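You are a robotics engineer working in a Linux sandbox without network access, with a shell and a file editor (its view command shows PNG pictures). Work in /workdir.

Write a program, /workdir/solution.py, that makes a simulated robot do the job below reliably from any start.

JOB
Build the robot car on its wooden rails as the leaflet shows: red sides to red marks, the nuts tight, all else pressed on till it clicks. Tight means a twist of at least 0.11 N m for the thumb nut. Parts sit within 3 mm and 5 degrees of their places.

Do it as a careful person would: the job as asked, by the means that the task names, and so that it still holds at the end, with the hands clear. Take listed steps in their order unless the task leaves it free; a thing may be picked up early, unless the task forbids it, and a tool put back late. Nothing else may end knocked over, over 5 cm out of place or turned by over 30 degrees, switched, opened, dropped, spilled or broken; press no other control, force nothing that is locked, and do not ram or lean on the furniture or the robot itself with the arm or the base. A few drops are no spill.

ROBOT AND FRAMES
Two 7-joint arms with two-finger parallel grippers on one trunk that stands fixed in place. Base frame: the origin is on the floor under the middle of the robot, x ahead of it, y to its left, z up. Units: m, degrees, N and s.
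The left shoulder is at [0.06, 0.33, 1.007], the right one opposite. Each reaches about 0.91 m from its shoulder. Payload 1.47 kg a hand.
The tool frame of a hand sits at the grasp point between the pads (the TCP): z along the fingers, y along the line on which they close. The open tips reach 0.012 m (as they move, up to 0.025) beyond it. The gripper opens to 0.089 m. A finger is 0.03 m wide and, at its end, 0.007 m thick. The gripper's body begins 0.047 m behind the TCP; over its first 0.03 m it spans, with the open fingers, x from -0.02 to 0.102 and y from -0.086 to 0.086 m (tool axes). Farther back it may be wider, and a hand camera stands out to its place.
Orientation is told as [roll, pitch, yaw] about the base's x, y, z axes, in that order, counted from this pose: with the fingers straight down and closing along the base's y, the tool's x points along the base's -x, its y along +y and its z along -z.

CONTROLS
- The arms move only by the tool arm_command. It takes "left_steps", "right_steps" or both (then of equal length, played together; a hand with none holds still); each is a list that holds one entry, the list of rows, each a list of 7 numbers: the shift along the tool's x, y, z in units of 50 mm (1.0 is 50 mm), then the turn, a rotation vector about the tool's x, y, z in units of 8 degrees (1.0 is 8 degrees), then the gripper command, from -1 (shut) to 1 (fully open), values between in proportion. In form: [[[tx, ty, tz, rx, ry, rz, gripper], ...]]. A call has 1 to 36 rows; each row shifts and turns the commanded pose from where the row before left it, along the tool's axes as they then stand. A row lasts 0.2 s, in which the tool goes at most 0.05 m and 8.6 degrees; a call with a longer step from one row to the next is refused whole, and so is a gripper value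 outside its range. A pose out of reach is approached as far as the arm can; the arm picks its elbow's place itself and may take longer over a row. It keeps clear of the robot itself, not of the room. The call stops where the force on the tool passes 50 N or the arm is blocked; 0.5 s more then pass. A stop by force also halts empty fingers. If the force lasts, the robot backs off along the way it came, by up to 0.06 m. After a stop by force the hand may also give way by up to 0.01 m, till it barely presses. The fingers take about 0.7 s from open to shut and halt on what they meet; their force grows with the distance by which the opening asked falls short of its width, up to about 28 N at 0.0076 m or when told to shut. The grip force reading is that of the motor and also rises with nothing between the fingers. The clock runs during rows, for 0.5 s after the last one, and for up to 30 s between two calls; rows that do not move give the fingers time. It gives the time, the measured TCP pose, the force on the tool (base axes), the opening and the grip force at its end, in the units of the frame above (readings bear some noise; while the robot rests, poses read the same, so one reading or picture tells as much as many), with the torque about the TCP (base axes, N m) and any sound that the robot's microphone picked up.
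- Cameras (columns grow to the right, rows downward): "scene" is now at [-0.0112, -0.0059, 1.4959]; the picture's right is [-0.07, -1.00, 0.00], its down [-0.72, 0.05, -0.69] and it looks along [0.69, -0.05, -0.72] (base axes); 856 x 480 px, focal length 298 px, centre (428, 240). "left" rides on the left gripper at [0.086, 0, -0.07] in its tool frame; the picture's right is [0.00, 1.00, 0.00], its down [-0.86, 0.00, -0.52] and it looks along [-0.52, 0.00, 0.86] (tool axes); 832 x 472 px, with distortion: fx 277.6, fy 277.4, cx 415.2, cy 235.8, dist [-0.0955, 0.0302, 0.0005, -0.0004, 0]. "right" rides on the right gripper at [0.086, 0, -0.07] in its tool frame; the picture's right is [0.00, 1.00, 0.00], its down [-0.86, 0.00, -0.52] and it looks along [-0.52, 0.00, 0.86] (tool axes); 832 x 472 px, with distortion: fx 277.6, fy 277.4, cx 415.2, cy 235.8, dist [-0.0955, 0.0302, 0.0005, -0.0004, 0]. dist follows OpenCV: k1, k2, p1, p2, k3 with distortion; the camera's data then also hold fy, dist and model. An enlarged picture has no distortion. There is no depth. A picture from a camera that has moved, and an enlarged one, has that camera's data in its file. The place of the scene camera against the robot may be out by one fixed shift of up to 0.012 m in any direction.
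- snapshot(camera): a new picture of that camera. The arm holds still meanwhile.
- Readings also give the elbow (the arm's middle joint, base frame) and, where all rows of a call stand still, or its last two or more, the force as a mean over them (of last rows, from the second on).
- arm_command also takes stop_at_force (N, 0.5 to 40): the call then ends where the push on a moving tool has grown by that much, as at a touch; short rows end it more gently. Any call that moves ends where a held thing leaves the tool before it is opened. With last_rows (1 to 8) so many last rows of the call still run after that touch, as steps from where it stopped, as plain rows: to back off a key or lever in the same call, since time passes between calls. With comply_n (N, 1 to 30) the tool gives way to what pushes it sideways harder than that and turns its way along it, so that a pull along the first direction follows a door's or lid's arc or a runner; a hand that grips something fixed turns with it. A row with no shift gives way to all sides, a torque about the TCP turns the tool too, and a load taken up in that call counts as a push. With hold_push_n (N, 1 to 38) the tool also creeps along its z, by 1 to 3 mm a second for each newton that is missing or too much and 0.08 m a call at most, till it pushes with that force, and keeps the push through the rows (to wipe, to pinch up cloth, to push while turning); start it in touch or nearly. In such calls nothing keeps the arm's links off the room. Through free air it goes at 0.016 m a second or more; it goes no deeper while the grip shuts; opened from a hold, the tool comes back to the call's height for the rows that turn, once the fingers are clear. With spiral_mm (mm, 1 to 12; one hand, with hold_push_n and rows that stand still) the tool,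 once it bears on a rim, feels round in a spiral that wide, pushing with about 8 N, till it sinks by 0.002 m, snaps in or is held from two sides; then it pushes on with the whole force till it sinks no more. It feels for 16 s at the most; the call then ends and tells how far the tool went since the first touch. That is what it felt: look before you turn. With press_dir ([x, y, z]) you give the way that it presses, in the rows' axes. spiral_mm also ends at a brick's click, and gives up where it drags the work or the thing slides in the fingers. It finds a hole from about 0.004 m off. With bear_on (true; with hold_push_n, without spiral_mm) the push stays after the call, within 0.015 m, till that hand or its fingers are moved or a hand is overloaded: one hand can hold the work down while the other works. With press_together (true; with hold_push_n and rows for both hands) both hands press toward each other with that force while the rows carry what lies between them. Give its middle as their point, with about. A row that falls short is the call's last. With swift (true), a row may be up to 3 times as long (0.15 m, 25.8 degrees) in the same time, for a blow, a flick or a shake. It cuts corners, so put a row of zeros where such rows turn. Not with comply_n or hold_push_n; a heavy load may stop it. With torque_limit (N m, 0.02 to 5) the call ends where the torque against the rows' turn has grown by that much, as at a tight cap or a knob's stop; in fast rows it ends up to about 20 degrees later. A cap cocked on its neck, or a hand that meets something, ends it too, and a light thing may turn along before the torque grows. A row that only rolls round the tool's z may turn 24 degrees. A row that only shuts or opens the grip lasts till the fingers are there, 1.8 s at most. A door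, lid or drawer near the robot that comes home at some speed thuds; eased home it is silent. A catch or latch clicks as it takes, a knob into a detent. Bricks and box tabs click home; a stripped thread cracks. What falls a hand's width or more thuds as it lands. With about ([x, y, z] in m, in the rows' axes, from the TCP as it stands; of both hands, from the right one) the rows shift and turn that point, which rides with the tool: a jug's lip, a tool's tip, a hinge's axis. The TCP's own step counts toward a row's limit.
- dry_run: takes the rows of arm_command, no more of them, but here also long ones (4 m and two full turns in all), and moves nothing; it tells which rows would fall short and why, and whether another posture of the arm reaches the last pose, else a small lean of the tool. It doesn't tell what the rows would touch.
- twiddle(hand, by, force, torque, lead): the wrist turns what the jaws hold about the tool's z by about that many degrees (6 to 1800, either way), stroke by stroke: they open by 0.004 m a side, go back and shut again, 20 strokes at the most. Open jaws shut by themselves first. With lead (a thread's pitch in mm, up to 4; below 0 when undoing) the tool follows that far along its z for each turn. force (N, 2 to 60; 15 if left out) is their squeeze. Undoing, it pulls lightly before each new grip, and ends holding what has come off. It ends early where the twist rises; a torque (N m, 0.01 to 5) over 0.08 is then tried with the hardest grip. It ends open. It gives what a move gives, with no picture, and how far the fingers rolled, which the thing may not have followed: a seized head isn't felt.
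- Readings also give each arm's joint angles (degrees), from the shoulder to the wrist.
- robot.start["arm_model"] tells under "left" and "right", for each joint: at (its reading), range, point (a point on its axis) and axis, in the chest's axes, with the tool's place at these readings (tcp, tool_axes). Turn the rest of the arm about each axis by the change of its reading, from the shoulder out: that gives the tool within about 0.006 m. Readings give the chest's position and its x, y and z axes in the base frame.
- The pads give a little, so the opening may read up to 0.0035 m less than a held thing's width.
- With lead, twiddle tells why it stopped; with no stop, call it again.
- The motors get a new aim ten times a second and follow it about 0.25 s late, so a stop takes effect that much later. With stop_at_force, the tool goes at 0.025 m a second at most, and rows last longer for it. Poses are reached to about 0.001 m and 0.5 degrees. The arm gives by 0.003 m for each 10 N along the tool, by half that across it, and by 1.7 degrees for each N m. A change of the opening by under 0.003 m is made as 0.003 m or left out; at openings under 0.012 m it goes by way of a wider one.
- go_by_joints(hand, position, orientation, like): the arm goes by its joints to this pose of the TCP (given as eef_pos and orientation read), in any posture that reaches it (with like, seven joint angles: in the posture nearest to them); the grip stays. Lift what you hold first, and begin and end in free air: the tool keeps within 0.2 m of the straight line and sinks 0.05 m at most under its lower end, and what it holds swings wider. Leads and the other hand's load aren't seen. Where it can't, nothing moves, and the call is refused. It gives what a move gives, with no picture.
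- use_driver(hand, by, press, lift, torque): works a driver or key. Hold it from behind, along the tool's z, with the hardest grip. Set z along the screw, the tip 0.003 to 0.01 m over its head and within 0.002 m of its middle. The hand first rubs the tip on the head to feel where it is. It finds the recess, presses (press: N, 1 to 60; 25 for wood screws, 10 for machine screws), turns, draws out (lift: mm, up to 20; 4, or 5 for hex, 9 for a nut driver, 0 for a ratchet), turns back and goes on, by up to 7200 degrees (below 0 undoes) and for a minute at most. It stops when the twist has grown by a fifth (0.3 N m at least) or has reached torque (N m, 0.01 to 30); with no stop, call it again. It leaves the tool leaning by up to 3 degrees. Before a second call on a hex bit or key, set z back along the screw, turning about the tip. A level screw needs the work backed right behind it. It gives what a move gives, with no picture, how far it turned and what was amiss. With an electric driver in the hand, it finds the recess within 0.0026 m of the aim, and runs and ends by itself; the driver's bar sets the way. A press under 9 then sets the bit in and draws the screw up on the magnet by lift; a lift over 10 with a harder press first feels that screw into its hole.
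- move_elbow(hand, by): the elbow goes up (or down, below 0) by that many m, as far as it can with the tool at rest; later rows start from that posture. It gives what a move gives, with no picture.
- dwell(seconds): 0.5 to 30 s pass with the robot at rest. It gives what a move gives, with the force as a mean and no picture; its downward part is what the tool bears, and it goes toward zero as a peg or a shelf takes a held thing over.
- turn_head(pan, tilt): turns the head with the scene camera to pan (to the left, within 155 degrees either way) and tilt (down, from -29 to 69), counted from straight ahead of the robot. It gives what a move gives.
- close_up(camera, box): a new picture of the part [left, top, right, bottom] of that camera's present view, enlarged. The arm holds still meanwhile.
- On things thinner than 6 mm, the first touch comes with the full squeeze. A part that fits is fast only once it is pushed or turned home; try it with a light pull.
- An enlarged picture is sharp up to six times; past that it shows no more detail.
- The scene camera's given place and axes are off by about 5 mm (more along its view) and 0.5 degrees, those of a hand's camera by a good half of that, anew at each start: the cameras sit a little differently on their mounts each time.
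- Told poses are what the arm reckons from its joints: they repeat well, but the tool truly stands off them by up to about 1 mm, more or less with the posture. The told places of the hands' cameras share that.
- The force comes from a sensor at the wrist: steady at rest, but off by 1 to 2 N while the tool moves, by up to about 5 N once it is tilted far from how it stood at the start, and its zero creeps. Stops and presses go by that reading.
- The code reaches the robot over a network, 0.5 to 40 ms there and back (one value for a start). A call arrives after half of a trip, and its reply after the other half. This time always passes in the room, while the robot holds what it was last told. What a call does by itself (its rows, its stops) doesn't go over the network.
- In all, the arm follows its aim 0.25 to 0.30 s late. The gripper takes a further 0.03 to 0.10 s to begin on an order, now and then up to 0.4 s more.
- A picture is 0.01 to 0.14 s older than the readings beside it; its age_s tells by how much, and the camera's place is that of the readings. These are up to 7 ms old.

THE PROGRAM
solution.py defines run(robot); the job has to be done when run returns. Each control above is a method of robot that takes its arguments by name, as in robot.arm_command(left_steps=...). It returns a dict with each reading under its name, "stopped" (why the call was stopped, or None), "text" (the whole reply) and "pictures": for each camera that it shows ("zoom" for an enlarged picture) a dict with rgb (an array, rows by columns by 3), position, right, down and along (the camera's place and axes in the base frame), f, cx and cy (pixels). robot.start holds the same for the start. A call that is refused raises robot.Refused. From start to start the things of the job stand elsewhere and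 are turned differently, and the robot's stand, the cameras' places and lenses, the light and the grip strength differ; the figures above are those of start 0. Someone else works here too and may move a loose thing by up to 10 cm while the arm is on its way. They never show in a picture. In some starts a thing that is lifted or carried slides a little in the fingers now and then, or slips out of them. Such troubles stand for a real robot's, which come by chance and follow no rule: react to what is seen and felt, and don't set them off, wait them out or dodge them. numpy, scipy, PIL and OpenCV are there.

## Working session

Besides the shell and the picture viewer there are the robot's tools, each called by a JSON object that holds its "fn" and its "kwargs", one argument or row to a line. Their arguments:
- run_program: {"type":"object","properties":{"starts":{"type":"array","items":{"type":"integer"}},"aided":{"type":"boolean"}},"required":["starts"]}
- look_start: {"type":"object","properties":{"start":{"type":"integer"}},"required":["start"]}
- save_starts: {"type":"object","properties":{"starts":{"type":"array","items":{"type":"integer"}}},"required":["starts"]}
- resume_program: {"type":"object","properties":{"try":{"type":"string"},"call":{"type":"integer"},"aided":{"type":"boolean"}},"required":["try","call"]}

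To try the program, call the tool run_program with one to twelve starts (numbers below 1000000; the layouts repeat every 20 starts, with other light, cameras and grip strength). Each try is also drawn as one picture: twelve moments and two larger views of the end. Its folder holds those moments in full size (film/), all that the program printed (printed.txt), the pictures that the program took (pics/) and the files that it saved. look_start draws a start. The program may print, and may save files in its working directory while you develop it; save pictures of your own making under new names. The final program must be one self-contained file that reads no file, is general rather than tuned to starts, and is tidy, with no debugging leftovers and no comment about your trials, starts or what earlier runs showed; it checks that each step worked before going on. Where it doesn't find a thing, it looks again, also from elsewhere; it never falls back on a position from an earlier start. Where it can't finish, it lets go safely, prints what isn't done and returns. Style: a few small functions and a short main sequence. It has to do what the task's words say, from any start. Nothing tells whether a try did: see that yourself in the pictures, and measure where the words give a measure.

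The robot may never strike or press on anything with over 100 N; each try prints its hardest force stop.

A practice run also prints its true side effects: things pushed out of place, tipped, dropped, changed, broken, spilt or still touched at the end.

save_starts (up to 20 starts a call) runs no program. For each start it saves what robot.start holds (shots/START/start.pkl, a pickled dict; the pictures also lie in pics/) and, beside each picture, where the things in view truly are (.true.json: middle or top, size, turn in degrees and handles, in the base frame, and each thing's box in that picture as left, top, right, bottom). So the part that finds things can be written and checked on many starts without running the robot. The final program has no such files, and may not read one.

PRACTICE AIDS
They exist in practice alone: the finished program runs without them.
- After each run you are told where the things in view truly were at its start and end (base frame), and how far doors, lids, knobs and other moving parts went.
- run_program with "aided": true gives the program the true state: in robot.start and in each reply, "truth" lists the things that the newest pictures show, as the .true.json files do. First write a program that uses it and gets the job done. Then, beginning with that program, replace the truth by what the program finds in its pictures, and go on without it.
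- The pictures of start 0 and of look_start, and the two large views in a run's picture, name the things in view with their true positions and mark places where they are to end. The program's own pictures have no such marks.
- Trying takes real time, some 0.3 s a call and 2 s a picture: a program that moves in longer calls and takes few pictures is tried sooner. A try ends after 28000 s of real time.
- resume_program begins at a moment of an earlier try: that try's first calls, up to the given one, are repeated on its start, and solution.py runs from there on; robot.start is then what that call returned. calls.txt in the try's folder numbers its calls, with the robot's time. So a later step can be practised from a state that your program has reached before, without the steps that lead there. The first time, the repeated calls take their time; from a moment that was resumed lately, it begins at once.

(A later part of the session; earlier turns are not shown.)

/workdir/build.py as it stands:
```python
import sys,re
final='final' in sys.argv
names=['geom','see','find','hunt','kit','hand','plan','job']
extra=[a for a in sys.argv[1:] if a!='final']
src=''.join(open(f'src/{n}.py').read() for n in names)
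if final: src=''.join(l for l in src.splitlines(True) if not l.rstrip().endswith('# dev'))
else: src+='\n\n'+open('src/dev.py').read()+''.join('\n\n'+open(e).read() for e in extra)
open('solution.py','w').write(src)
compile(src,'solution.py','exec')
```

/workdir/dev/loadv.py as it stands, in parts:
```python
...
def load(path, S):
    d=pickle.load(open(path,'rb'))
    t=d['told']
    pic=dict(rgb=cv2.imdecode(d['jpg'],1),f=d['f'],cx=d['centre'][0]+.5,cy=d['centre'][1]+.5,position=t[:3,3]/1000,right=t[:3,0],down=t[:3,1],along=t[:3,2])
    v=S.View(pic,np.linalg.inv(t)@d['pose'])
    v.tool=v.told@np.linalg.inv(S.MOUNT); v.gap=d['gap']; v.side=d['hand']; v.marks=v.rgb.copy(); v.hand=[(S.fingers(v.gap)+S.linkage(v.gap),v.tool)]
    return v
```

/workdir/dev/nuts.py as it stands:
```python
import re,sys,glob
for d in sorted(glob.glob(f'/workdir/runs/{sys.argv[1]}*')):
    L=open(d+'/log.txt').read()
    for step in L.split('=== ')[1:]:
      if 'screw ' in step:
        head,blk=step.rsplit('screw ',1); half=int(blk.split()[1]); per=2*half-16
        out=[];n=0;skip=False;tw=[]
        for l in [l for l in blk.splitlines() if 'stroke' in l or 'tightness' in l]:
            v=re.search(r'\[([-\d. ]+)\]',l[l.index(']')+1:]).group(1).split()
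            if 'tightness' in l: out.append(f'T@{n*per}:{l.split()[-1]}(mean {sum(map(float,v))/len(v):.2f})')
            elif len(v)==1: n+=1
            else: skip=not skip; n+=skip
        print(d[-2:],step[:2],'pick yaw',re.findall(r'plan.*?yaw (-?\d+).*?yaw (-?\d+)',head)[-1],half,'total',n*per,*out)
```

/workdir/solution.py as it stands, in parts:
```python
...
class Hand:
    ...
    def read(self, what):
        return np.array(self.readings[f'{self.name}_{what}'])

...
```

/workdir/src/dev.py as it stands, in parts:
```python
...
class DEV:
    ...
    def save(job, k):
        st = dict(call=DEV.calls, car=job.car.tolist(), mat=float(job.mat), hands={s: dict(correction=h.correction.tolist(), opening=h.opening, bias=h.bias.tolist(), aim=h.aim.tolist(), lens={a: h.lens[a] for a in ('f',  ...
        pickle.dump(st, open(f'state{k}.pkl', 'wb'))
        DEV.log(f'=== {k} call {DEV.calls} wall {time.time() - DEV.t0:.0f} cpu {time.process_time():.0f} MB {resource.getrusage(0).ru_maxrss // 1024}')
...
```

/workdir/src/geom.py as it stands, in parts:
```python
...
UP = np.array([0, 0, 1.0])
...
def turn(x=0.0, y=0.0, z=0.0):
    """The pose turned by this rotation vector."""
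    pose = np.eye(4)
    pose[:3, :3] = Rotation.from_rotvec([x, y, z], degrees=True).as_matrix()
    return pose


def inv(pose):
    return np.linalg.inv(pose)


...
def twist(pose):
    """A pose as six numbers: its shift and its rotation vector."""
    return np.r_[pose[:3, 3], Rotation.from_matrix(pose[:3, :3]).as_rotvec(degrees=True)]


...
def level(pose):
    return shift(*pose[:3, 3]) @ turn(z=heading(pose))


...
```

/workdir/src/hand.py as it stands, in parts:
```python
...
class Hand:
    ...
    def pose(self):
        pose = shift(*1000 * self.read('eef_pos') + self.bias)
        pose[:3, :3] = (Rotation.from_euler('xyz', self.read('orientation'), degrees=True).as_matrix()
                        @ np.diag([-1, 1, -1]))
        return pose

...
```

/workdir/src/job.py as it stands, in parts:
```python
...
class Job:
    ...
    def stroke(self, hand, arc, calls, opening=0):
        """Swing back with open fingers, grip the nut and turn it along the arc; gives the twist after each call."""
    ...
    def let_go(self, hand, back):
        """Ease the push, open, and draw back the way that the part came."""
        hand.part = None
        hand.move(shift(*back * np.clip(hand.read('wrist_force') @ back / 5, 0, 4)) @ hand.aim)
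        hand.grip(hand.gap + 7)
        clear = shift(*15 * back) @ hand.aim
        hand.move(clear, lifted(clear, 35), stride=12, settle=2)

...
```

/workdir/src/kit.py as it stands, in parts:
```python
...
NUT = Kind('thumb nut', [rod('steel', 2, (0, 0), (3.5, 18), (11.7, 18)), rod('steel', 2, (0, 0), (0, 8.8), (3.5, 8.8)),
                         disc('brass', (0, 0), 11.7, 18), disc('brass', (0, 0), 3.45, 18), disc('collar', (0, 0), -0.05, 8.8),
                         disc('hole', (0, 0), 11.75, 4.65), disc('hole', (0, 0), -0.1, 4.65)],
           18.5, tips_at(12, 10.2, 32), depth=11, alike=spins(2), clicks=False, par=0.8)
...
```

```bash
cd /workdir; python3 - <<'E'
from PIL import Image
import glob
rs=sorted(glob.glob('runs/047_*'))+[r for r in sorted(glob.glob('runs/046_*')) if '101' not in r]
S=Image.new('RGB',(4*400,4*330))
from PIL import ImageDraw
for k,r in enumerate(rs):
    im=Image.open(r+'/film.png').convert('RGB').crop((660,615,980,879)).resize((400,330)); ImageDraw.Draw(im).text((3,315),r,fill=(255,0,255)); S.paste(im,(k%4*400,k//4*330))
S.save('/tmp/a.png')
E
```

```text
(no output)
```

View /tmp/a.png

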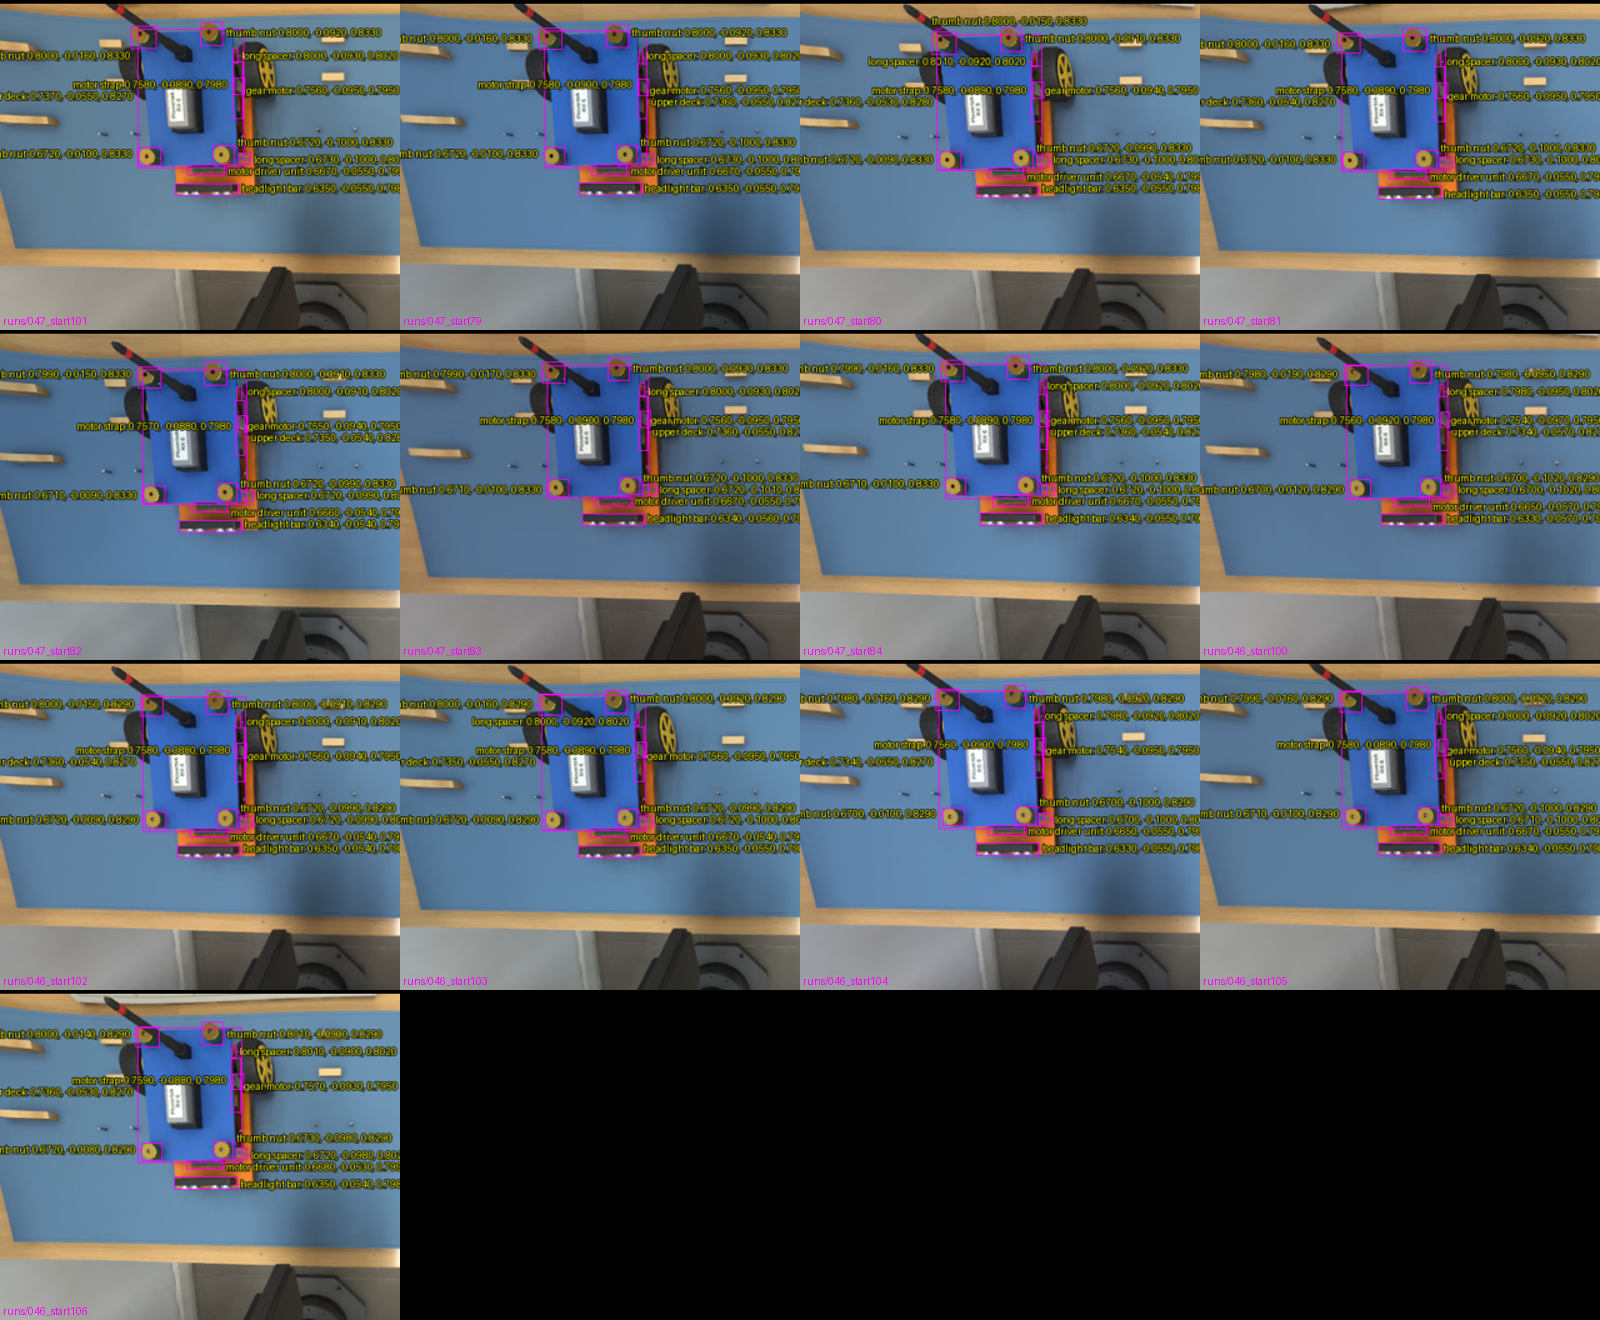

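```bash
cd /workdir; sed -n '/=== 4 /,/=== 5 /p' runs/047_start82/log.txt | cut -c1-230; grep -l "does not click" runs/0[34]*/log.txt | wc -l; grep "does not click" runs/0[34]*/log.txt | cut -c1-110
```

```text
[191] === 4 call 122 wall 194 cpu 38 MB 487
[193] find power pack 38 1  0.78[ 650. -269.  764.]
[200]  inspect 40 [0.8, 0.77, 0.5, 0.65] [ 651.56 -268.25  763.43] up +z tilt 0 x@0 0.72
[200]   plan right 0.0 w 56.0 at (648,-268,789 lean 25 yaw 0 roll 0) to seat (697,-54,824 lean 25 yaw -0 roll -0)
[205]   look 42 [ 0.26  0.03 -0.54] 1.0
[209]   gripped 56.0 56.0 27.9 [-1.2 -0.8 -0.1] [0.13 0.25 0.54]
[214]   slid 43 [ 0.2  -1.14  2.94  0.66  2.67 -0.1 ] 0.57
[214]   slid 43 [-3.82  0.3  10.09  0.62 -1.77 -0.28] 0.92
[214]   sight 43 car [717.32 -53.04 783.34   0.03   0.17   0.01] 1.0 240 off [-0.7  -0.22 51.87  0.48  1.76  0.08]
[217]   slid 44 [ 0.13  0.01 -0.03  0.03 -0.11  0.  ] 0.95
[217]   sight 44 car [717.3  -53.22 783.32   0.03   0.11  -0.  ] 0.94 217 off [-0.26  0.34 12.55  0.19 -0.17  0.09]
[220]     r {'stop_at_force': 2.5} [696.11 -53.47 844.09] F [-1.4 -0.4 -0.4] T [-0.04 -0.24  0.02] gap 56.0 in row 6 (right hand): the force on the tool changed by as much as  {}
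[220]   short [ 0.77 -0.66  9.71]
[223]     r {'hold_push_n': 8} [696.21 -53.07 841.39] F [-6.1 -3.1  8. ] T [-0.11 -0.11  0.  ] gap 56.0  {}
[223]   short [ 0.96 -0.35  7.02]
[226]     r {'hold_push_n': 8} [696.41 -52.67 841.19] F [-3.4 -2.   7.3] T [-0.13 -0.18 -0.02] gap 56.0  {}
[226]   short [ 0.99 -0.27  6.8 ]
[229]     r {'hold_push_n': 8} [696.11 -53.07 841.09] F [-2.2 -2.4  7.2] T [-0.05 -0.19  0.02] gap 56.0  {}
[229]   short [ 0.61 -0.27  6.69]
[232]     r {'hold_push_n': 8} [694.91 -52.47 840.29] F [-3.6 -2.2  6.6] T [-0.14 -0.2   0.03] gap 56.0  {}
[232]   short [-0.77  0.09  5.87]
[233]     r {'stop_at_force': 4} [694.41 -52.57 841.39] F [-0.1 -0.7  1.5] T [-0.02 -0.31  0.03] gap 56.0 in row 3 (right hand): the force on the tool changed by as much as  {}
[233]   short [-1.1  -0.01  6.99]
[235]     r {'hold_push_n': 14} [693.31 -52.57 838.49] F [-6.  -4.3 11.2] T [-0.14 -0.19  0.  ] gap 56.0  {}
[235]   short [-2.19 -0.01  4.09]
[236]     r {'hold_push_n': 22} [693.31 -52.37 836.59] F [-10.5  -6.1  19.5] T [-0.33  0.03 -0.04] gap 56.0  {}
[236]   short [-2.27  0.11  2.18]
[238]     r {'hold_push_n': 28} [694.31 -52.17 833.39] F [-12.3  -7.3  25.9] T [-0.31 -0.09  0.05] gap 56.0  {}
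[238]   short [-0.84  0.39 -0.98]
[240]     r {'hold_push_n': 35} [697.31 -52.47 822.99] F [-3.7 -5.3 23.7] T [ 0.11 -0.3   0.22] gap 56.0  {}
[240]   short [  2.7    0.23 -11.31]
[241]     r {'stop_at_force': 15} [697.01 -52.57 824.89] F [-0.4 -0.4  1.7] T [-0.05 -0.31  0.02] gap 56.0 in row 2 (right hand): the force on the tool changed by as much as  {}
[241] TROUBLE power pack the power pack does not click
[245]   slid 45 [ 0.35 -0.19 -4.09 -0.17 -4.22  0.46] 0.59
[245]   slid 45 [-2.06 -0.75 -9.1  -0.24  5.63  0.44] 0.93
[249]   down [ 0.97 -0.15 -1.68] [-1.3 -0.2 -0.9]
[255] car 46 0.52 [716.01 -53.85 783.32   0.09   0.09  -0.23] 0.95
[255] find power pack 48 1  0.81[ 651. -268.  764.]
[263]  inspect 50 [0.82, 0.79, 0.5, 0.68] [ 653.33 -268.63  763.84] up +z tilt 0 x@0 0.74
[263]   plan right 2.1 w 56.0 at (650,-269,789 lean 25 yaw 0 roll 0) to seat (696,-54,824 lean 25 yaw -0 roll 0)
[278]   look 52 [ 0.27 -0.1  -0.55] 0.97
[281]   gripped 56.0 56.0 27.9 [-1.4  0.2  0.2] [-0.12 -0.12  0.39]
[286]   slid 53 [-0.06  0.08  0.29  0.02 -0.24  0.11] 0.98
[286]   sight 53 car [716.88 -52.5  783.09   0.01   0.02  -0.08] 1.0 195 off [-1.31 -1.17 61.52 -0.02  0.25 -0.26]
[289]   slid 54 [ 0.19  0.01 -0.05  0.03 -0.24  0.02] 0.91
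[289]   sight 54 car [717.09 -52.73 783.33   0.04   0.25  -0.09] 0.96 246 off [-1.03  0.17 12.07 -0.03  0.28  0.24]
[293]     r {'stop_at_force': 2.5} [696.88 -52.8  831.84] F [-1.8  0.2  0. ] T [-0.06 -0.2  -0.02] gap 56.0 in row 7 (right hand): the force on the tool changed by as much as  {}
[293]   short [-0.07 -0.17  7.67]
[296]     r {'hold_push_n': 8} [697.08 -52.4  828.74] F [-4. -1.  7.] T [-0.05 -0.27 -0.01] gap 56.0  {}
[296]   short [0.55 0.29 4.61]
[297]     r {'stop_at_force': 4} [697.48 -52.4  827.74] F [-1.1 -0.2  0.9] T [ 0.01 -0.26  0.06] gap 56.0 in row 5 (right hand): the force on the tool changed by as much as  {}
[297]   short [0.68 0.32 3.59]
[299]     r {'hold_push_n': 14} [697.28 -52.7  825.74] F [-5.4 -3.  12.3] T [-0.08 -0.15  0.01] gap 56.0  {}
[299]   short [0.76 0.08 1.61]
[301]     r {'hold_push_n': 22} [697.28 -52.5  820.74] F [-8.8 -4.6 23.1] T [-0.15 -0.21 -0.03] gap 56.0  {'heard': 'snap'}
[301]   short [ 0.92  0.27 -3.38]
[306] === 5 call 185 wall 356 cpu 64 MB 553
5
runs/030_start20/log.txt:[304] TROUBLE motor driver the motor driver does not click
runs/032_start46/log.txt:[490] TROUBLE motor driver the motor driver does not click
runs/036_start52/log.txt:[1502] TROUBLE right wheel the right wheel does not click
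runs/036_start52/log.txt:[1575] TROUBLE right wheel the right wheel does not click
runs/036_start52/log.txt:[1658] TROUBLE right wheel the right wheel does not click
runs/036_start52/log.txt:[1784] TROUBLE right wheel the right wheel does not click
runs/036_start52/log.txt:[1894] TROUBLE right wheel the right wheel does not click
runs/045_start77/log.txt:[279] TROUBLE motor driver the motor driver does not click
runs/047_start82/log.txt:[241] TROUBLE power pack the power pack does not click
```

```bash
cd /workdir; python3 build.py final; cp solution.py dev/final_048.py; cp -r src dev/src_048; grep -n "DEV\|# dev\|print(\|open(\|sys\." solution.py; python3 - <<'E'
import ast,builtins
t=ast.parse(open('/workdir/solution.py').read())
defs={n.name for n in ast.walk(t) if isinstance(n,(ast.FunctionDef,ast.ClassDef))}
stores={n.id for n in ast.walk(t) if isinstance(n,ast.Name) and isinstance(n.ctx,ast.Store)}|{a.arg for a in ast.walk(t) if isinstance(a,ast.arg)}|{h.name for h in ast.walk(t) if isinstance(h,ast.ExceptHandler)}
imps={a.asname or a.name for n in ast.walk(t) if isinstance(n,(ast.Import,ast.ImportFrom)) for a in n.names}
loads={n.id for n in ast.walk(t) if isinstance(n,ast.Name) and isinstance(n.ctx,ast.Load)}; attrs={n.attr for n in ast.walk(t) if isinstance(n,ast.Attribute)}
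print('undefined',loads-defs-stores-imps-set(dir(builtins))); print('unused defs',defs-loads-attrs); print('unused names',stores-loads-{None})
E
```

```text
1386:            print('A thumb nut does not get as tight as it should.')
1518:        print(f'Stopped: {trouble}. Not fitted: {", ".join(kind.name for kind, _ in steps)}.')
undefined set()
unused defs {'run'}
unused names {'_'}
```

{"fn": "run_program", "kwargs": {
  "starts": [107,108,109,110,111,112,113]
}}

```text
start 107: the program ran to its end; ended at 2024 s after 1242 calls; force stops 0; side effects: none; picture: runs/048_start107/film.png
truly, at the start (base frame, m): gear motor middle [0.607, 0.085, 0.762], turned 177.0 degrees; gear motor middle [0.606, -0.195, 0.762], turned 3.0 degrees; long spacer middle [0.712, 0.08, 0.769], turned -90.0 degrees; long spacer middle [0.712, -0.19, 0.769], turned -90.0 degrees; long spacer middle [0.712, 0.13, 0.769], turned -90.0 degrees; long spacer middle [0.712, -0.24, 0.769], turned -90.0 degrees; upper deck middle [0.774, 0.235, 0.77], turned -90.0 degrees; motor strap middle [0.587, 0.15, 0.763], turned -90.0 degrees; motor strap middle [0.587, -0.26, 0.763], turned -90.0 degrees; green power pack middle [0.652, -0.27, 0.765], turned -90.0 degrees; motor driver unit middle [0.652, 0.16, 0.764], turned -90.0 degrees; headlight bar middle [0.586, -0.355, 0.764], turned -90.0 degrees; thumb nut middle [0.747, -0.32, 0.757], turned -90.0 degrees; thumb nut middle [0.747, -0.37, 0.757], turned -90.0 degrees; thumb nut middle [0.697, -0.32, 0.757], turned -90.0 degrees; thumb nut middle [0.697, -0.37, 0.757], turned -90.0 degrees
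truly, at the end (base frame, m): gear motor middle [0.755, -0.014, 0.795], turned 90.0 degrees; gear motor middle [0.755, -0.095, 0.795], turned 90.0 degrees; long spacer middle [0.672, -0.01, 0.802], turned -75.0 degrees; long spacer middle [0.671, -0.1, 0.802], turned -90.0 degrees; long spacer middle [0.799, -0.017, 0.802], turned -84.0 degrees; long spacer middle [0.799, -0.092, 0.802], turned -84.0 degrees; upper deck middle [0.735, -0.055, 0.827], turned -90.0 degrees; motor strap middle [0.757, -0.02, 0.798], turned -90.0 degrees; motor strap middle [0.758, -0.09, 0.798], turned -90.0 degrees; green power pack middle [0.701, -0.055, 0.799], turned -90.0 degrees; motor driver unit middle [0.666, -0.055, 0.799], turned -90.0 degrees; headlight bar middle [0.634, -0.055, 0.798], turned -90.0 degrees; thumb nut middle [0.8, -0.093, 0.829], turned -142.0 degrees; thumb nut middle [0.672, -0.1, 0.829], turned -139.0 degrees; thumb nut middle [0.799, -0.017, 0.829], turned -158.0 degrees; thumb nut middle [0.671, -0.01, 0.829], turned -147.0 degrees

start 108: the program ran to its end; ended at 1932 s after 1191 calls; force stops 0; side effects: none; picture: runs/048_start108/film.png
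truly, at the start (base frame, m): gear motor middle [0.606, 0.085, 0.762], turned 177.0 degrees; gear motor middle [0.606, -0.195, 0.762], turned 3.0 degrees; long spacer middle [0.712, 0.08, 0.769], turned -90.0 degrees; long spacer middle [0.712, -0.19, 0.769], turned -90.0 degrees; long spacer middle [0.712, 0.13, 0.769], turned -90.0 degrees; long spacer middle [0.712, -0.24, 0.769], turned -90.0 degrees; upper deck middle [0.774, 0.235, 0.77], turned -90.0 degrees; motor strap middle [0.587, 0.15, 0.763], turned -90.0 degrees; motor strap middle [0.587, -0.26, 0.763], turned -90.0 degrees; green power pack middle [0.652, -0.27, 0.765], turned -90.0 degrees; motor driver unit middle [0.652, 0.16, 0.764], turned -90.0 degrees; headlight bar middle [0.586, -0.355, 0.764], turned -90.0 degrees; thumb nut middle [0.747, -0.32, 0.757], turned -90.0 degrees; thumb nut middle [0.747, -0.37, 0.757], turned -90.0 degrees; thumb nut middle [0.697, -0.32, 0.757], turned -90.0 degrees; thumb nut middle [0.697, -0.37, 0.757], turned -90.0 degrees
truly, at the end (base frame, m): gear motor middle [0.755, -0.012, 0.795], turned 90.0 degrees; gear motor middle [0.755, -0.093, 0.795], turned 91.0 degrees; long spacer middle [0.671, -0.008, 0.802], turned -111.0 degrees; long spacer middle [0.671, -0.098, 0.802], turned -102.0 degrees; long spacer middle [0.799, -0.014, 0.802], turned -89.0 degrees; long spacer middle [0.799, -0.09, 0.802], turned -84.0 degrees; upper deck middle [0.735, -0.053, 0.827], turned -90.0 degrees; motor strap middle [0.757, -0.018, 0.798], turned -90.0 degrees; motor strap middle [0.758, -0.088, 0.798], turned -90.0 degrees; green power pack middle [0.701, -0.053, 0.799], turned -90.0 degrees; motor driver unit middle [0.666, -0.053, 0.799], turned -89.0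 degrees; headlight bar middle [0.634, -0.053, 0.798], turned -89.0 degrees; thumb nut middle [0.8, -0.091, 0.829], turned -136.0 degrees; thumb nut middle [0.672, -0.098, 0.829], turned -150.0 degrees; thumb nut middle [0.799, -0.015, 0.829], turned -109.0 degrees; thumb nut middle [0.671, -0.008, 0.829], turned -141.0 degrees

start 109: the program ran to its end; ended at 1972 s after 1221 calls; force stops 0; side effects: none; picture: runs/048_start109/film.png
truly, at the start (base frame, m): gear motor middle [0.607, 0.085, 0.762], turned 177.0 degrees; gear motor middle [0.606, -0.195, 0.762], turned 3.0 degrees; long spacer middle [0.712, 0.08, 0.769], turned -90.0 degrees; long spacer middle [0.712, -0.19, 0.769], turned -90.0 degrees; long spacer middle [0.712, 0.13, 0.769], turned -90.0 degrees; long spacer middle [0.712, -0.24, 0.769], turned -90.0 degrees; upper deck middle [0.774, 0.235, 0.77], turned -90.0 degrees; motor strap middle [0.587, 0.15, 0.763], turned -90.0 degrees; motor strap middle [0.587, -0.26, 0.763], turned -90.0 degrees; green power pack middle [0.652, -0.27, 0.765], turned -90.0 degrees; motor driver unit middle [0.652, 0.16, 0.764], turned -90.0 degrees; headlight bar middle [0.586, -0.355, 0.764], turned -90.0 degrees; thumb nut middle [0.747, -0.32, 0.757], turned -90.0 degrees; thumb nut middle [0.747, -0.37, 0.757], turned -90.0 degrees; thumb nut middle [0.697, -0.32, 0.757], turned -90.0 degrees; thumb nut middle [0.697, -0.37, 0.757], turned -90.0 degrees
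truly, at the end (base frame, m): gear motor middle [0.754, -0.015, 0.795], turned 91.0 degrees; gear motor middle [0.755, -0.096, 0.795], turned 91.0 degrees; long spacer middle [0.67, -0.011, 0.802], turned -84.0 degrees; long spacer middle [0.671, -0.101, 0.802], turned -107.0 degrees; long spacer middle [0.798, -0.017, 0.802], turned -87.0 degrees; long spacer middle [0.798, -0.093, 0.802], turned -84.0 degrees; upper deck middle [0.734, -0.056, 0.827], turned -90.0 degrees; motor strap middle [0.756, -0.02, 0.798], turned -90.0 degrees; motor strap middle [0.757, -0.09, 0.798], turned -90.0 degrees; green power pack middle [0.701, -0.056, 0.799], turned -90.0 degrees; motor driver unit middle [0.666, -0.056, 0.799], turned -90.0 degrees; headlight bar middle [0.633, -0.056, 0.798], turned -90.0 degrees; thumb nut middle [0.799, -0.093, 0.829], turned -131.0 degrees; thumb nut middle [0.671, -0.101, 0.829], turned -152.0 degrees; thumb nut middle [0.798, -0.017, 0.829], turned -116.0 degrees; thumb nut middle [0.67, -0.011, 0.829], turned -157.0 degrees

start 110: the program ran to its end; ended at 1991 s after 1189 calls; force stops 0; side effects: none; picture: runs/048_start110/film.png
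truly, at the start (base frame, m): gear motor middle [0.607, 0.085, 0.762], turned 177.0 degrees; gear motor middle [0.606, -0.195, 0.762], turned 3.0 degrees; long spacer middle [0.712, 0.08, 0.769], turned -90.0 degrees; long spacer middle [0.712, -0.19, 0.769], turned -90.0 degrees; long spacer middle [0.712, 0.13, 0.769], turned -90.0 degrees; long spacer middle [0.712, -0.24, 0.769], turned -90.0 degrees; upper deck middle [0.774, 0.235, 0.77], turned -90.0 degrees; motor strap middle [0.587, 0.15, 0.763], turned -90.0 degrees; motor strap middle [0.587, -0.26, 0.763], turned -90.0 degrees; green power pack middle [0.652, -0.27, 0.765], turned -90.0 degrees; motor driver unit middle [0.652, 0.16, 0.764], turned -90.0 degrees; headlight bar middle [0.586, -0.355, 0.764], turned -90.0 degrees; thumb nut middle [0.747, -0.32, 0.757], turned -90.0 degrees; thumb nut middle [0.747, -0.37, 0.757], turned -90.0 degrees; thumb nut middle [0.697, -0.32, 0.757], turned -90.0 degrees; thumb nut middle [0.697, -0.37, 0.757], turned -90.0 degrees
truly, at the end (base frame, m): gear motor middle [0.754, -0.012, 0.795], turned 90.0 degrees; gear motor middle [0.754, -0.093, 0.795], turned 90.0 degrees; long spacer middle [0.67, -0.008, 0.802], turned -86.0 degrees; long spacer middle [0.67, -0.098, 0.802], turned -90.0 degrees; long spacer middle [0.798, -0.015, 0.802], turned -90.0 degrees; long spacer middle [0.798, -0.09, 0.802], turned -85.0 degrees; upper deck middle [0.734, -0.053, 0.827], turned -90.0 degrees; motor strap middle [0.756, -0.018, 0.798], turned -90.0 degrees; motor strap middle [0.757, -0.088, 0.798], turned -90.0 degrees; green power pack middle [0.701, -0.053, 0.799], turned -90.0 degrees; motor driver unit middle [0.666, -0.053, 0.799], turned -90.0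 degrees; headlight bar middle [0.633, -0.053, 0.798], turned -90.0 degrees; thumb nut middle [0.799, -0.091, 0.829], turned -134.0 degrees; thumb nut middle [0.671, -0.098, 0.829], turned -139.0 degrees; thumb nut middle [0.798, -0.015, 0.829], turned -129.0 degrees; thumb nut middle [0.67, -0.008, 0.829], turned -139.0 degrees

start 111: the program ran to its end; ended at 2018 s after 1255 calls; force stops 0; side effects: none; picture: runs/048_start111/film.png
truly, at the start (base frame, m): gear motor middle [0.607, 0.085, 0.762], turned 177.0 degrees; gear motor middle [0.606, -0.195, 0.762], turned 3.0 degrees; long spacer middle [0.712, 0.08, 0.769], turned -90.0 degrees; long spacer middle [0.712, -0.19, 0.769], turned -90.0 degrees; long spacer middle [0.712, 0.13, 0.769], turned -90.0 degrees; long spacer middle [0.712, -0.24, 0.769], turned -90.0 degrees; upper deck middle [0.774, 0.235, 0.77], turned -90.0 degrees; motor strap middle [0.587, 0.15, 0.763], turned -90.0 degrees; motor strap middle [0.587, -0.26, 0.763], turned -90.0 degrees; green power pack middle [0.652, -0.27, 0.765], turned -90.0 degrees; motor driver unit middle [0.652, 0.16, 0.764], turned -90.0 degrees; headlight bar middle [0.586, -0.355, 0.764], turned -90.0 degrees; thumb nut middle [0.747, -0.32, 0.757], turned -90.0 degrees; thumb nut middle [0.747, -0.37, 0.757], turned -90.0 degrees; thumb nut middle [0.697, -0.32, 0.757], turned -90.0 degrees; thumb nut middle [0.697, -0.37, 0.757], turned -90.0 degrees
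truly, at the end (base frame, m): gear motor middle [0.755, -0.014, 0.795], turned 90.0 degrees; gear motor middle [0.756, -0.095, 0.795], turned 90.0 degrees; long spacer middle [0.671, -0.009, 0.802], turned -87.0 degrees; long spacer middle [0.672, -0.1, 0.802], turned -100.0 degrees; long spacer middle [0.8, -0.016, 0.802], turned -92.0 degrees; long spacer middle [0.8, -0.092, 0.802], turned -89.0 degrees; upper deck middle [0.735, -0.055, 0.827], turned -90.0 degrees; motor strap middle [0.758, -0.019, 0.798], turned -90.0 degrees; motor strap middle [0.758, -0.089, 0.798], turned -90.0 degrees; green power pack middle [0.702, -0.054, 0.799], turned -90.0 degrees; motor driver unit middle [0.667, -0.055, 0.799], turned -90.0 degrees; headlight bar middle [0.635, -0.055, 0.798], turned -90.0 degrees; thumb nut middle [0.8, -0.092, 0.829], turned -134.0 degrees; thumb nut middle [0.672, -0.1, 0.829], turned -141.0 degrees; thumb nut middle [0.8, -0.016, 0.829], turned -124.0 degrees; thumb nut middle [0.672, -0.01, 0.829], turned -142.0 degrees

start 112: the program ran to its end; ended at 2056 s after 1305 calls; force stops 0; side effects: none; picture: runs/048_start112/film.png
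truly, at the start (base frame, m): gear motor middle [0.607, 0.085, 0.762], turned 177.0 degrees; gear motor middle [0.606, -0.195, 0.762], turned 3.0 degrees; long spacer middle [0.712, 0.08, 0.769], turned -90.0 degrees; long spacer middle [0.712, -0.19, 0.769], turned -90.0 degrees; long spacer middle [0.712, 0.13, 0.769], turned -90.0 degrees; long spacer middle [0.712, -0.24, 0.769], turned -90.0 degrees; upper deck middle [0.774, 0.235, 0.77], turned -90.0 degrees; motor strap middle [0.587, 0.15, 0.763], turned -90.0 degrees; motor strap middle [0.587, -0.26, 0.763], turned -90.0 degrees; green power pack middle [0.652, -0.27, 0.765], turned -90.0 degrees; motor driver unit middle [0.652, 0.16, 0.764], turned -90.0 degrees; headlight bar middle [0.586, -0.355, 0.764], turned -90.0 degrees; thumb nut middle [0.747, -0.32, 0.757], turned -90.0 degrees; thumb nut middle [0.747, -0.37, 0.757], turned -90.0 degrees; thumb nut middle [0.697, -0.32, 0.757], turned -90.0 degrees; thumb nut middle [0.697, -0.37, 0.757], turned -90.0 degrees
truly, at the end (base frame, m): gear motor middle [0.755, -0.013, 0.795], turned 90.0 degrees; gear motor middle [0.756, -0.094, 0.795], turned 90.0 degrees; long spacer middle [0.671, -0.009, 0.802], turned -75.0 degrees; long spacer middle [0.671, -0.099, 0.802], turned -100.0 degrees; long spacer middle [0.8, -0.016, 0.802], turned -86.0 degrees; long spacer middle [0.799, -0.092, 0.802], turned -97.0 degrees; upper deck middle [0.735, -0.054, 0.827], turned -90.0 degrees; motor strap middle [0.758, -0.019, 0.798], turned -90.0 degrees; motor strap middle [0.758, -0.089, 0.798], turned -90.0 degrees; green power pack middle [0.702, -0.054, 0.799], turned -90.0 degrees; motor driver unit middle [0.667, -0.054, 0.799], turned -89.0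 degrees; headlight bar middle [0.635, -0.054, 0.798], turned -90.0 degrees; thumb nut middle [0.672, -0.009, 0.829], turned -159.0 degrees; thumb nut middle [0.8, -0.091, 0.829], turned -138.0 degrees; thumb nut middle [0.8, -0.015, 0.829], turned -127.0 degrees; thumb nut middle [0.672, -0.099, 0.829], turned -144.0 degrees

start 113: the program ran to its end; ended at 2013 s after 1216 calls; force stops 0; side effects: none; picture: runs/048_start113/film.png
truly, at the start (base frame, m): gear motor middle [0.607, 0.085, 0.762], turned 177.0 degrees; gear motor middle [0.606, -0.195, 0.762], turned 3.0 degrees; long spacer middle [0.712, 0.08, 0.769], turned -90.0 degrees; long spacer middle [0.712, -0.19, 0.769], turned -90.0 degrees; long spacer middle [0.712, 0.13, 0.769], turned -90.0 degrees; long spacer middle [0.712, -0.24, 0.769], turned -90.0 degrees; upper deck middle [0.774, 0.235, 0.77], turned -90.0 degrees; motor strap middle [0.587, 0.15, 0.763], turned -90.0 degrees; motor strap middle [0.587, -0.26, 0.763], turned -90.0 degrees; green power pack middle [0.652, -0.27, 0.765], turned -90.0 degrees; motor driver unit middle [0.652, 0.16, 0.764], turned -90.0 degrees; headlight bar middle [0.586, -0.355, 0.764], turned -90.0 degrees; thumb nut middle [0.747, -0.32, 0.757], turned -90.0 degrees; thumb nut middle [0.747, -0.37, 0.757], turned -90.0 degrees; thumb nut middle [0.697, -0.32, 0.757], turned -90.0 degrees; thumb nut middle [0.697, -0.37, 0.757], turned -90.0 degrees
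truly, at the end (base frame, m): gear motor middle [0.755, -0.015, 0.795], turned 90.0 degrees; gear motor middle [0.755, -0.097, 0.795], turned 90.0 degrees; long spacer middle [0.671, -0.011, 0.802], turned -80.0 degrees; long spacer middle [0.671, -0.101, 0.802], turned -103.0 degrees; long spacer middle [0.799, -0.018, 0.802], turned -91.0 degrees; long spacer middle [0.799, -0.093, 0.802], turned -98.0 degrees; upper deck middle [0.735, -0.056, 0.827], turned -90.0 degrees; motor strap middle [0.757, -0.021, 0.798], turned -90.0 degrees; motor strap middle [0.757, -0.091, 0.798], turned -90.0 degrees; green power pack middle [0.701, -0.056, 0.799], turned -90.0 degrees; motor driver unit middle [0.666, -0.056, 0.799], turned -90.0 degrees; headlight bar middle [0.634, -0.056, 0.798], turned -90.0 degrees; thumb nut middle [0.799, -0.094, 0.829], turned -69.0 degrees; thumb nut middle [0.671, -0.101, 0.829], turned -137.0 degrees; thumb nut middle [0.799, -0.018, 0.829], turned -109.0 degrees; thumb nut middle [0.671, -0.011, 0.829], turned -135.0 degrees
```

```bash
cd /workdir; cmp solution.py dev/final_048.py && echo same; cat runs/048_*/printed.txt | wc -c; cat > dev/phases.py <<'E'
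# phases.py RUN... : for a final-build run, the long runs of arm calls (nut screwing) and the number of picks / recoveries
import sys,itertools
for r in sys.argv[1:]:
    L=[l.split() for l in open(f'/workdir/runs/{r}/calls.txt')]
    G=[(k,list(g)) for k,g in itertools.groupby(L,key=lambda l:l[3])]
    screws=[(g[0][0],len(g),round(float(g[-1][1])-float(g[0][1]))) for k,g in G if k=='arm_command' and len(g)>40]
    rec=[g[0][0]+'@'+g[0][1] for k,g in G if k=='close_up' and len(g)>=4]
    print(r,'screws',screws,'recoveries',rec)
E
python3 dev/phases.py $(cd runs; ls -d 048_*); python3 dev/nuts.py 042 2>&1 | tail -22 | cut -c1-200
```

```text
same
0
048_start107 screws [('374', 163, 265), ('576', 159, 266), ('761', 159, 269), ('947', 159, 265)] recoveries ['346@532.7', '551@859.1', '1125@1812.8']
048_start108 screws [('357', 163, 264), ('545', 159, 265), ('730', 159, 264), ('916', 159, 263)] recoveries []
048_start109 screws [('367', 163, 268), ('555', 171, 285), ('754', 163, 270), ('944', 159, 259)] recoveries ['58@80.4']
048_start110 screws [('352', 163, 276), ('542', 159, 272), ('727', 159, 272), ('913', 159, 269)] recoveries []
048_start111 screws [('354', 213, 311), ('596', 171, 272), ('793', 159, 274), ('979', 159, 269)] recoveries []
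048_start112 screws [('356', 213, 308), ('594', 163, 274), ('782', 217, 312), ('1026', 159, 263)] recoveries []
048_start113 screws [('378', 163, 274), ('566', 159, 270), ('753', 159, 268), ('939', 159, 268)] recoveries ['65@93.9']
65 12 pick yaw ('5', '0') 56 total 2688 T@2400:0.17(mean 0.11)
65 13 pick yaw ('-8', '-0') 64 total 2912 T@2576:0.2(mean 0.13)
65 14 pick yaw ('-7', '0') 64 total 2912 T@2576:0.2(mean 0.14)
65 15 pick yaw ('7', '-1') 64 total 2688 T@2352:0.19(mean 0.12)
67 12 pick yaw ('2', '0') 56 total 2592 T@2304:0.2(mean 0.12)
67 13 pick yaw ('3', '-0') 64 total 2688 T@2352:0.21(mean 0.13)
67 14 pick yaw ('-5', '0') 64 total 2688 T@560:0.03(mean 0.01) T@2352:0.2(mean 0.11)
67 15 pick yaw ('3', '-1') 64 total 2688 T@2352:0.19(mean 0.12)
68 12 pick yaw ('3', '0') 56 total 2688 T@2400:0.18(mean 0.11)
68 13 pick yaw ('4', '-0') 64 total 2688 T@2352:0.17(mean 0.10)
68 14 pick yaw ('-6', '-0') 64 total 2688 T@2352:0.16(mean 0.10)
68 15 pick yaw ('3', '-1') 64 total 2688 T@2352:0.16(mean 0.11)
69 12 pick yaw ('-35', '0') 56 total 2592 T@2304:0.17(mean 0.11)
69 13 pick yaw ('-12', '0') 48 total 2480 T@2240:0.16(mean 0.10)
69 14 pick yaw ('3', '-0') 64 total 2688 T@2352:0.17(mean 0.10)
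69 15 pick yaw ('-7', '-1') 64 total 2688 T@2352:0.18(mean 0.10)
70 12 pick yaw ('3', '0') 56 total 2688 T@1344:0.05(mean 0.00) T@2400:0.2(mean 0.11)
70 13 pick yaw ('3', '-0') 64 total 2800 T@2464:0.16(mean 0.09)
70 14 pick yaw ('2', '-1') 64 total 2800 T@2464:0.19(mean 0.10)
70 15 pick yaw ('-7', '-1') 64 total 2688 T@2352:0.18(mean 0.11)
```

```bash
cd /workdir; sed -n '715,727p' runs/048_start113/calls.txt | tr '\n' ';'; cat > dev/x_retight.py <<'E'
def run(robot):
    start = dict(robot.start); print([k for k in start if not k.startswith(('left', 'right'))])
    start.update({k: v for k, v in robot.dwell(seconds=0.5).items() if k != 'pictures'})
    start['pictures'] = {n: {} for n in ('left', 'right')}; start['arm_model'] = {n: {} for n in ('left', 'right')}
    class R:
        Refused = robot.Refused
        def __getattr__(self, n): return getattr(robot, n)
    r = R(); r.start = start
    job = Job(r); hand = min(job.hands, key=lambda h: h.pose[2, 3]); hand.opening = 0
    grasp = max(NUT.grasps[:2], key=lambda g: (hand.pose @ inv(g))[2, 2]); stud = level(hand.pose @ inv(grasp))
    print(hand.name, hand.gap, twist(hand.pose @ inv(grasp)))
    def yaw():
        t = robot.snapshot(camera=hand.name).get('truth') or []
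        print([{k: v for k, v in x.items() if 'turn' in k or k == 'middle'} for x in t if 'nut' in str(x) and abs(x['middle'][0] - .799) < .01 and abs(x['middle'][1] + .094) < .01])
    yaw()
    arc = [stud @ turn(z=k) @ grasp for k in range(104, -1, -4)]
    calls = [[p] for p in arc[1:]]
    for n in range(3):
        t = job.stroke(hand, arc, calls); yaw(); t = t - job.stroke(hand, arc, calls, NUT.width + 8)
        print('twist', np.round(t, 3).tolist())
    job.let_go(hand, UP); yaw()
E
python3 build.py dev/x_retight.py
```

```text
715 1143.4 s arm_command;716 1144.6 s arm_command;717 1150.8 s arm_command;718 1152.0 s arm_command;719 1154.6 s arm_command;720 1156.0 s arm_command;721 1162.2 s arm_command;722 1163.0 s arm_command;723 1164.1 s arm_command;724 1166.1 s arm_command;725 1166.2 s close_up;726 1169.6 s arm_command;727 1172.2 s go_by_joints;
```

{"fn": "resume_program", "kwargs": {
  "try": "048_start113",
  "call": 721,
  "aided": true
}}

```text
start 113: the program crashed; ended at 1163 s after 2 calls; force stops 0; side effects: rv nut is still touched; picture: runs/049_start113/film.png
truly, at the start (base frame, m): gear motor middle [0.607, 0.085, 0.762], turned 177.0 degrees; gear motor middle [0.606, -0.195, 0.762], turned 3.0 degrees; long spacer middle [0.712, 0.08, 0.769], turned -90.0 degrees; long spacer middle [0.712, -0.19, 0.769], turned -90.0 degrees; long spacer middle [0.712, 0.13, 0.769], turned -90.0 degrees; long spacer middle [0.712, -0.24, 0.769], turned -90.0 degrees; upper deck middle [0.774, 0.235, 0.77], turned -90.0 degrees; motor strap middle [0.587, 0.15, 0.763], turned -90.0 degrees; motor strap middle [0.587, -0.26, 0.763], turned -90.0 degrees; green power pack middle [0.652, -0.27, 0.765], turned -90.0 degrees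; motor driver unit middle [0.652, 0.16, 0.764], turned -90.0 degrees; headlight bar middle [0.586, -0.355, 0.764], turned -90.0 degrees; thumb nut middle [0.747, -0.32, 0.757], turned -90.0 degrees; thumb nut middle [0.747, -0.37, 0.757], turned -90.0 degrees; thumb nut middle [0.697, -0.32, 0.757], turned -90.0 degrees; thumb nut middle [0.697, -0.37, 0.757], turned -90.0 degrees
truly, at the end (base frame, m): gear motor middle [0.755, -0.015, 0.795], turned -122.0 degrees; gear motor middle [0.755, -0.095, 0.795], turned -60.0 degrees; long spacer middle [0.672, -0.009, 0.802], turned -78.0 degrees; long spacer middle [0.671, -0.099, 0.802], turned -102.0 degrees; long spacer middle [0.8, -0.017, 0.802], turned -94.0 degrees; long spacer middle [0.799, -0.093, 0.802], turned -96.0 degrees; upper deck middle [0.735, -0.055, 0.827], turned -90.0 degrees; motor strap middle [0.758, -0.02, 0.798], turned -90.0 degrees; motor strap middle [0.758, -0.09, 0.798], turned -90.0 degrees; green power pack middle [0.702, -0.055, 0.799], turned -91.0 degrees; motor driver unit middle [0.667, -0.054, 0.799], turned -91.0 degrees; headlight bar middle [0.635, -0.054, 0.798], turned -90.0 degrees; thumb nut middle [0.799, -0.093, 0.829], turned -88.0 degrees; thumb nut middle [0.747, -0.37, 0.757], turned -90.0 degrees; thumb nut middle [0.8, -0.017, 0.829], turned -135.0 degrees; thumb nut middle [0.697, -0.37, 0.757], turned -90.0 degrees
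['stopped', 'text', 'clock', 'chest position', 'chest axes', 'head pan, tilt', 'truth', 'pictures', 'arm_model']
right 18.9 [798.54 -92.61 823.35   0.21  -0.18 -38.14]
Traceback (most recent call last):
  File "solution.py", line 1653, in run
    yaw()
    ~~~^^
  File "solution.py", line 1652, in yaw
    print([{k: v for k, v in x.items() if 'turn' in k or k == 'middle'} for x in t if 'nut' in str(x) and abs(x['middle'][0] - .799) < .01 and abs(x['middle'][1] + .094) < .01])
                                                                                                              ~^^^^^^^^^^
KeyError: 'middle'
```

```bash
cd /workdir; f=$(ls shots/*/pics/*.true.json | head -1); python3 -c "
import json;d=json.load(open('$f'));d=d if isinstance(d,list) else list(d.values())[0]
print([x for x in d if 'nut' in str(x)][:1])"; python3 - <<'E'
p='/workdir/dev/x_retight.py'; s=open(p).read()
a=s.index("        print([{k: v"); b=s.index("\n",a)
s=s[:a]+"        print([{k: v for k, v in x.items() if 'box' not in k and 'size' not in k} for x in t if 'nut' in str(x) and '0.829' in str(x)])"+s[b:]
open(p,'w').write(s)
E
python3 build.py dev/x_retight.py
```

```text
Traceback (most recent call last):
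  File "<string>", line 3, in <module>
    print([x for x in d if 'nut' in str(x)][:1])
                      ^
TypeError: 'float' object is not iterable
```

{"fn": "resume_program", "kwargs": {
  "try": "048_start113",
  "call": 721,
  "aided": true
}}

```text
start 113: the program ran to its end; ended at 1323 s after 183 calls; force stops 0; side effects: none; picture: runs/050_start113/film.png
truly, at the start (base frame, m): gear motor middle [0.607, 0.085, 0.762], turned 177.0 degrees; gear motor middle [0.606, -0.195, 0.762], turned 3.0 degrees; long spacer middle [0.712, 0.08, 0.769], turned -90.0 degrees; long spacer middle [0.712, -0.19, 0.769], turned -90.0 degrees; long spacer middle [0.712, 0.13, 0.769], turned -90.0 degrees; long spacer middle [0.712, -0.24, 0.769], turned -90.0 degrees; upper deck middle [0.774, 0.235, 0.77], turned -90.0 degrees; motor strap middle [0.587, 0.15, 0.763], turned -90.0 degrees; motor strap middle [0.587, -0.26, 0.763], turned -90.0 degrees; green power pack middle [0.652, -0.27, 0.765], turned -90.0 degrees; motor driver unit middle [0.652, 0.16, 0.764], turned -90.0 degrees; headlight bar middle [0.586, -0.355, 0.764], turned -90.0 degrees; thumb nut middle [0.747, -0.32, 0.757], turned -90.0 degrees; thumb nut middle [0.747, -0.37, 0.757], turned -90.0 degrees; thumb nut middle [0.697, -0.32, 0.757], turned -90.0 degrees; thumb nut middle [0.697, -0.37, 0.757], turned -90.0 degrees
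truly, at the end (base frame, m): gear motor middle [0.755, -0.015, 0.795], turned -122.0 degrees; long spacer middle [0.672, -0.009, 0.802], turned -78.0 degrees; long spacer middle [0.8, -0.017, 0.802], turned -94.0 degrees; upper deck middle [0.735, -0.055, 0.827], turned -90.0 degrees; motor strap middle [0.758, -0.02, 0.798], turned -90.0 degrees; motor driver unit middle [0.667, -0.054, 0.799], turned -91.0 degrees; headlight bar middle [0.634, -0.054, 0.798], turned -90.0 degrees; thumb nut middle [0.799, -0.093, 0.829], turned -98.0 degrees; thumb nut middle [0.747, -0.37, 0.757], turned -90.0 degrees; thumb nut middle [0.8, -0.017, 0.829], turned -135.0 degrees; thumb nut middle [0.697, -0.37, 0.757], turned -90.0 degrees; grey receiver unit middle [0.613, 0.24, 0.761], turned -90.0 degrees; stub aerial middle [0.818, -0.345, 0.795], turned -90.0 degrees; car wheel middle [0.808, 0.094, 0.782], turned 0.0 degrees; car wheel middle [0.808, -0.204, 0.782], turned -180.0 degrees; car chassis middle [0.719, -0.055, 0.799], turned -90.0 degrees
['stopped', 'text', 'clock', 'chest position', 'chest axes', 'head pan, tilt', 'truth', 'pictures', 'arm_model']
right 18.9 [798.54 -92.61 823.35   0.21  -0.18 -38.14]
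[{'name': 'thumb nut', 'centre': [0.799, -0.093, 0.829], 'yaw': -88.0, 'tilt': 0, 'foot_top_z': [0.823, 0.835]}, {'name': 'thumb nut', 'centre': [0.8, -0.017, 0.829], 'yaw': -135.0, 'tilt': 0, 'foot_top_z': [0.823, 0.835]}]
[{'name': 'thumb nut', 'centre': [0.8, -0.017, 0.829], 'yaw': -135.0, 'tilt': 0, 'foot_top_z': [0.823, 0.835]}]
twist [0.09, 0.1, 0.06, 0.06, 0.12, 0.12, 0.19, 0.16, 0.12, 0.11, 0.05, 0.06, 0.16, 0.16, 0.2, 0.16, 0.1, 0.09, 0.0, 0.08, 0.11, 0.14, 0.16, 0.11, 0.05, 0.09]
[{'name': 'thumb nut', 'centre': [0.799, -0.093, 0.829], 'yaw': -95.0, 'tilt': 0, 'foot_top_z': [0.823, 0.835]}, {'name': 'thumb nut', 'centre': [0.8, -0.017, 0.829], 'yaw': -135.0, 'tilt': 0, 'foot_top_z': [0.823, 0.835]}]
twist [0.13, 0.09, 0.11, 0.06, 0.06, 0.1, 0.19, 0.14, 0.16, 0.05, 0.08, 0.06, 0.11, 0.14, 0.18, 0.16, 0.1, 0.09, 0.06, 0.02, 0.09, 0.13, 0.14, 0.13, 0.15, 0.09]
[{'name': 'thumb nut', 'centre': [0.799, -0.093, 0.829], 'yaw': -98.0, 'tilt': 0, 'foot_top_z': [0.823, 0.835]}, {'name': 'thumb nut', 'centre': [0.8, -0.017, 0.829], 'yaw': -135.0, 'tilt': 0, 'foot_top_z': [0.823, 0.835]}]
twist [0.17, 0.14, 0.1, 0.12, 0.02, 0.1, 0.14, 0.27, 0.2, 0.16, 0.08, 0.07, 0.01, 0.09, 0.18, 0.19, 0.15, 0.14, 0.12, 0.08, 0.02, 0.1, 0.16, 0.19, 0.13, 0.09]
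[{'name': 'thumb nut', 'centre': [0.799, -0.093, 0.829], 'yaw': -98.0, 'tilt': 0, 'foot_top_z': [0.823, 0.835]}, {'name': 'thumb nut', 'centre': [0.8, -0.017, 0.829], 'yaw': -135.0, 'tilt': 0, 'foot_top_z': [0.823, 0.835]}]
```

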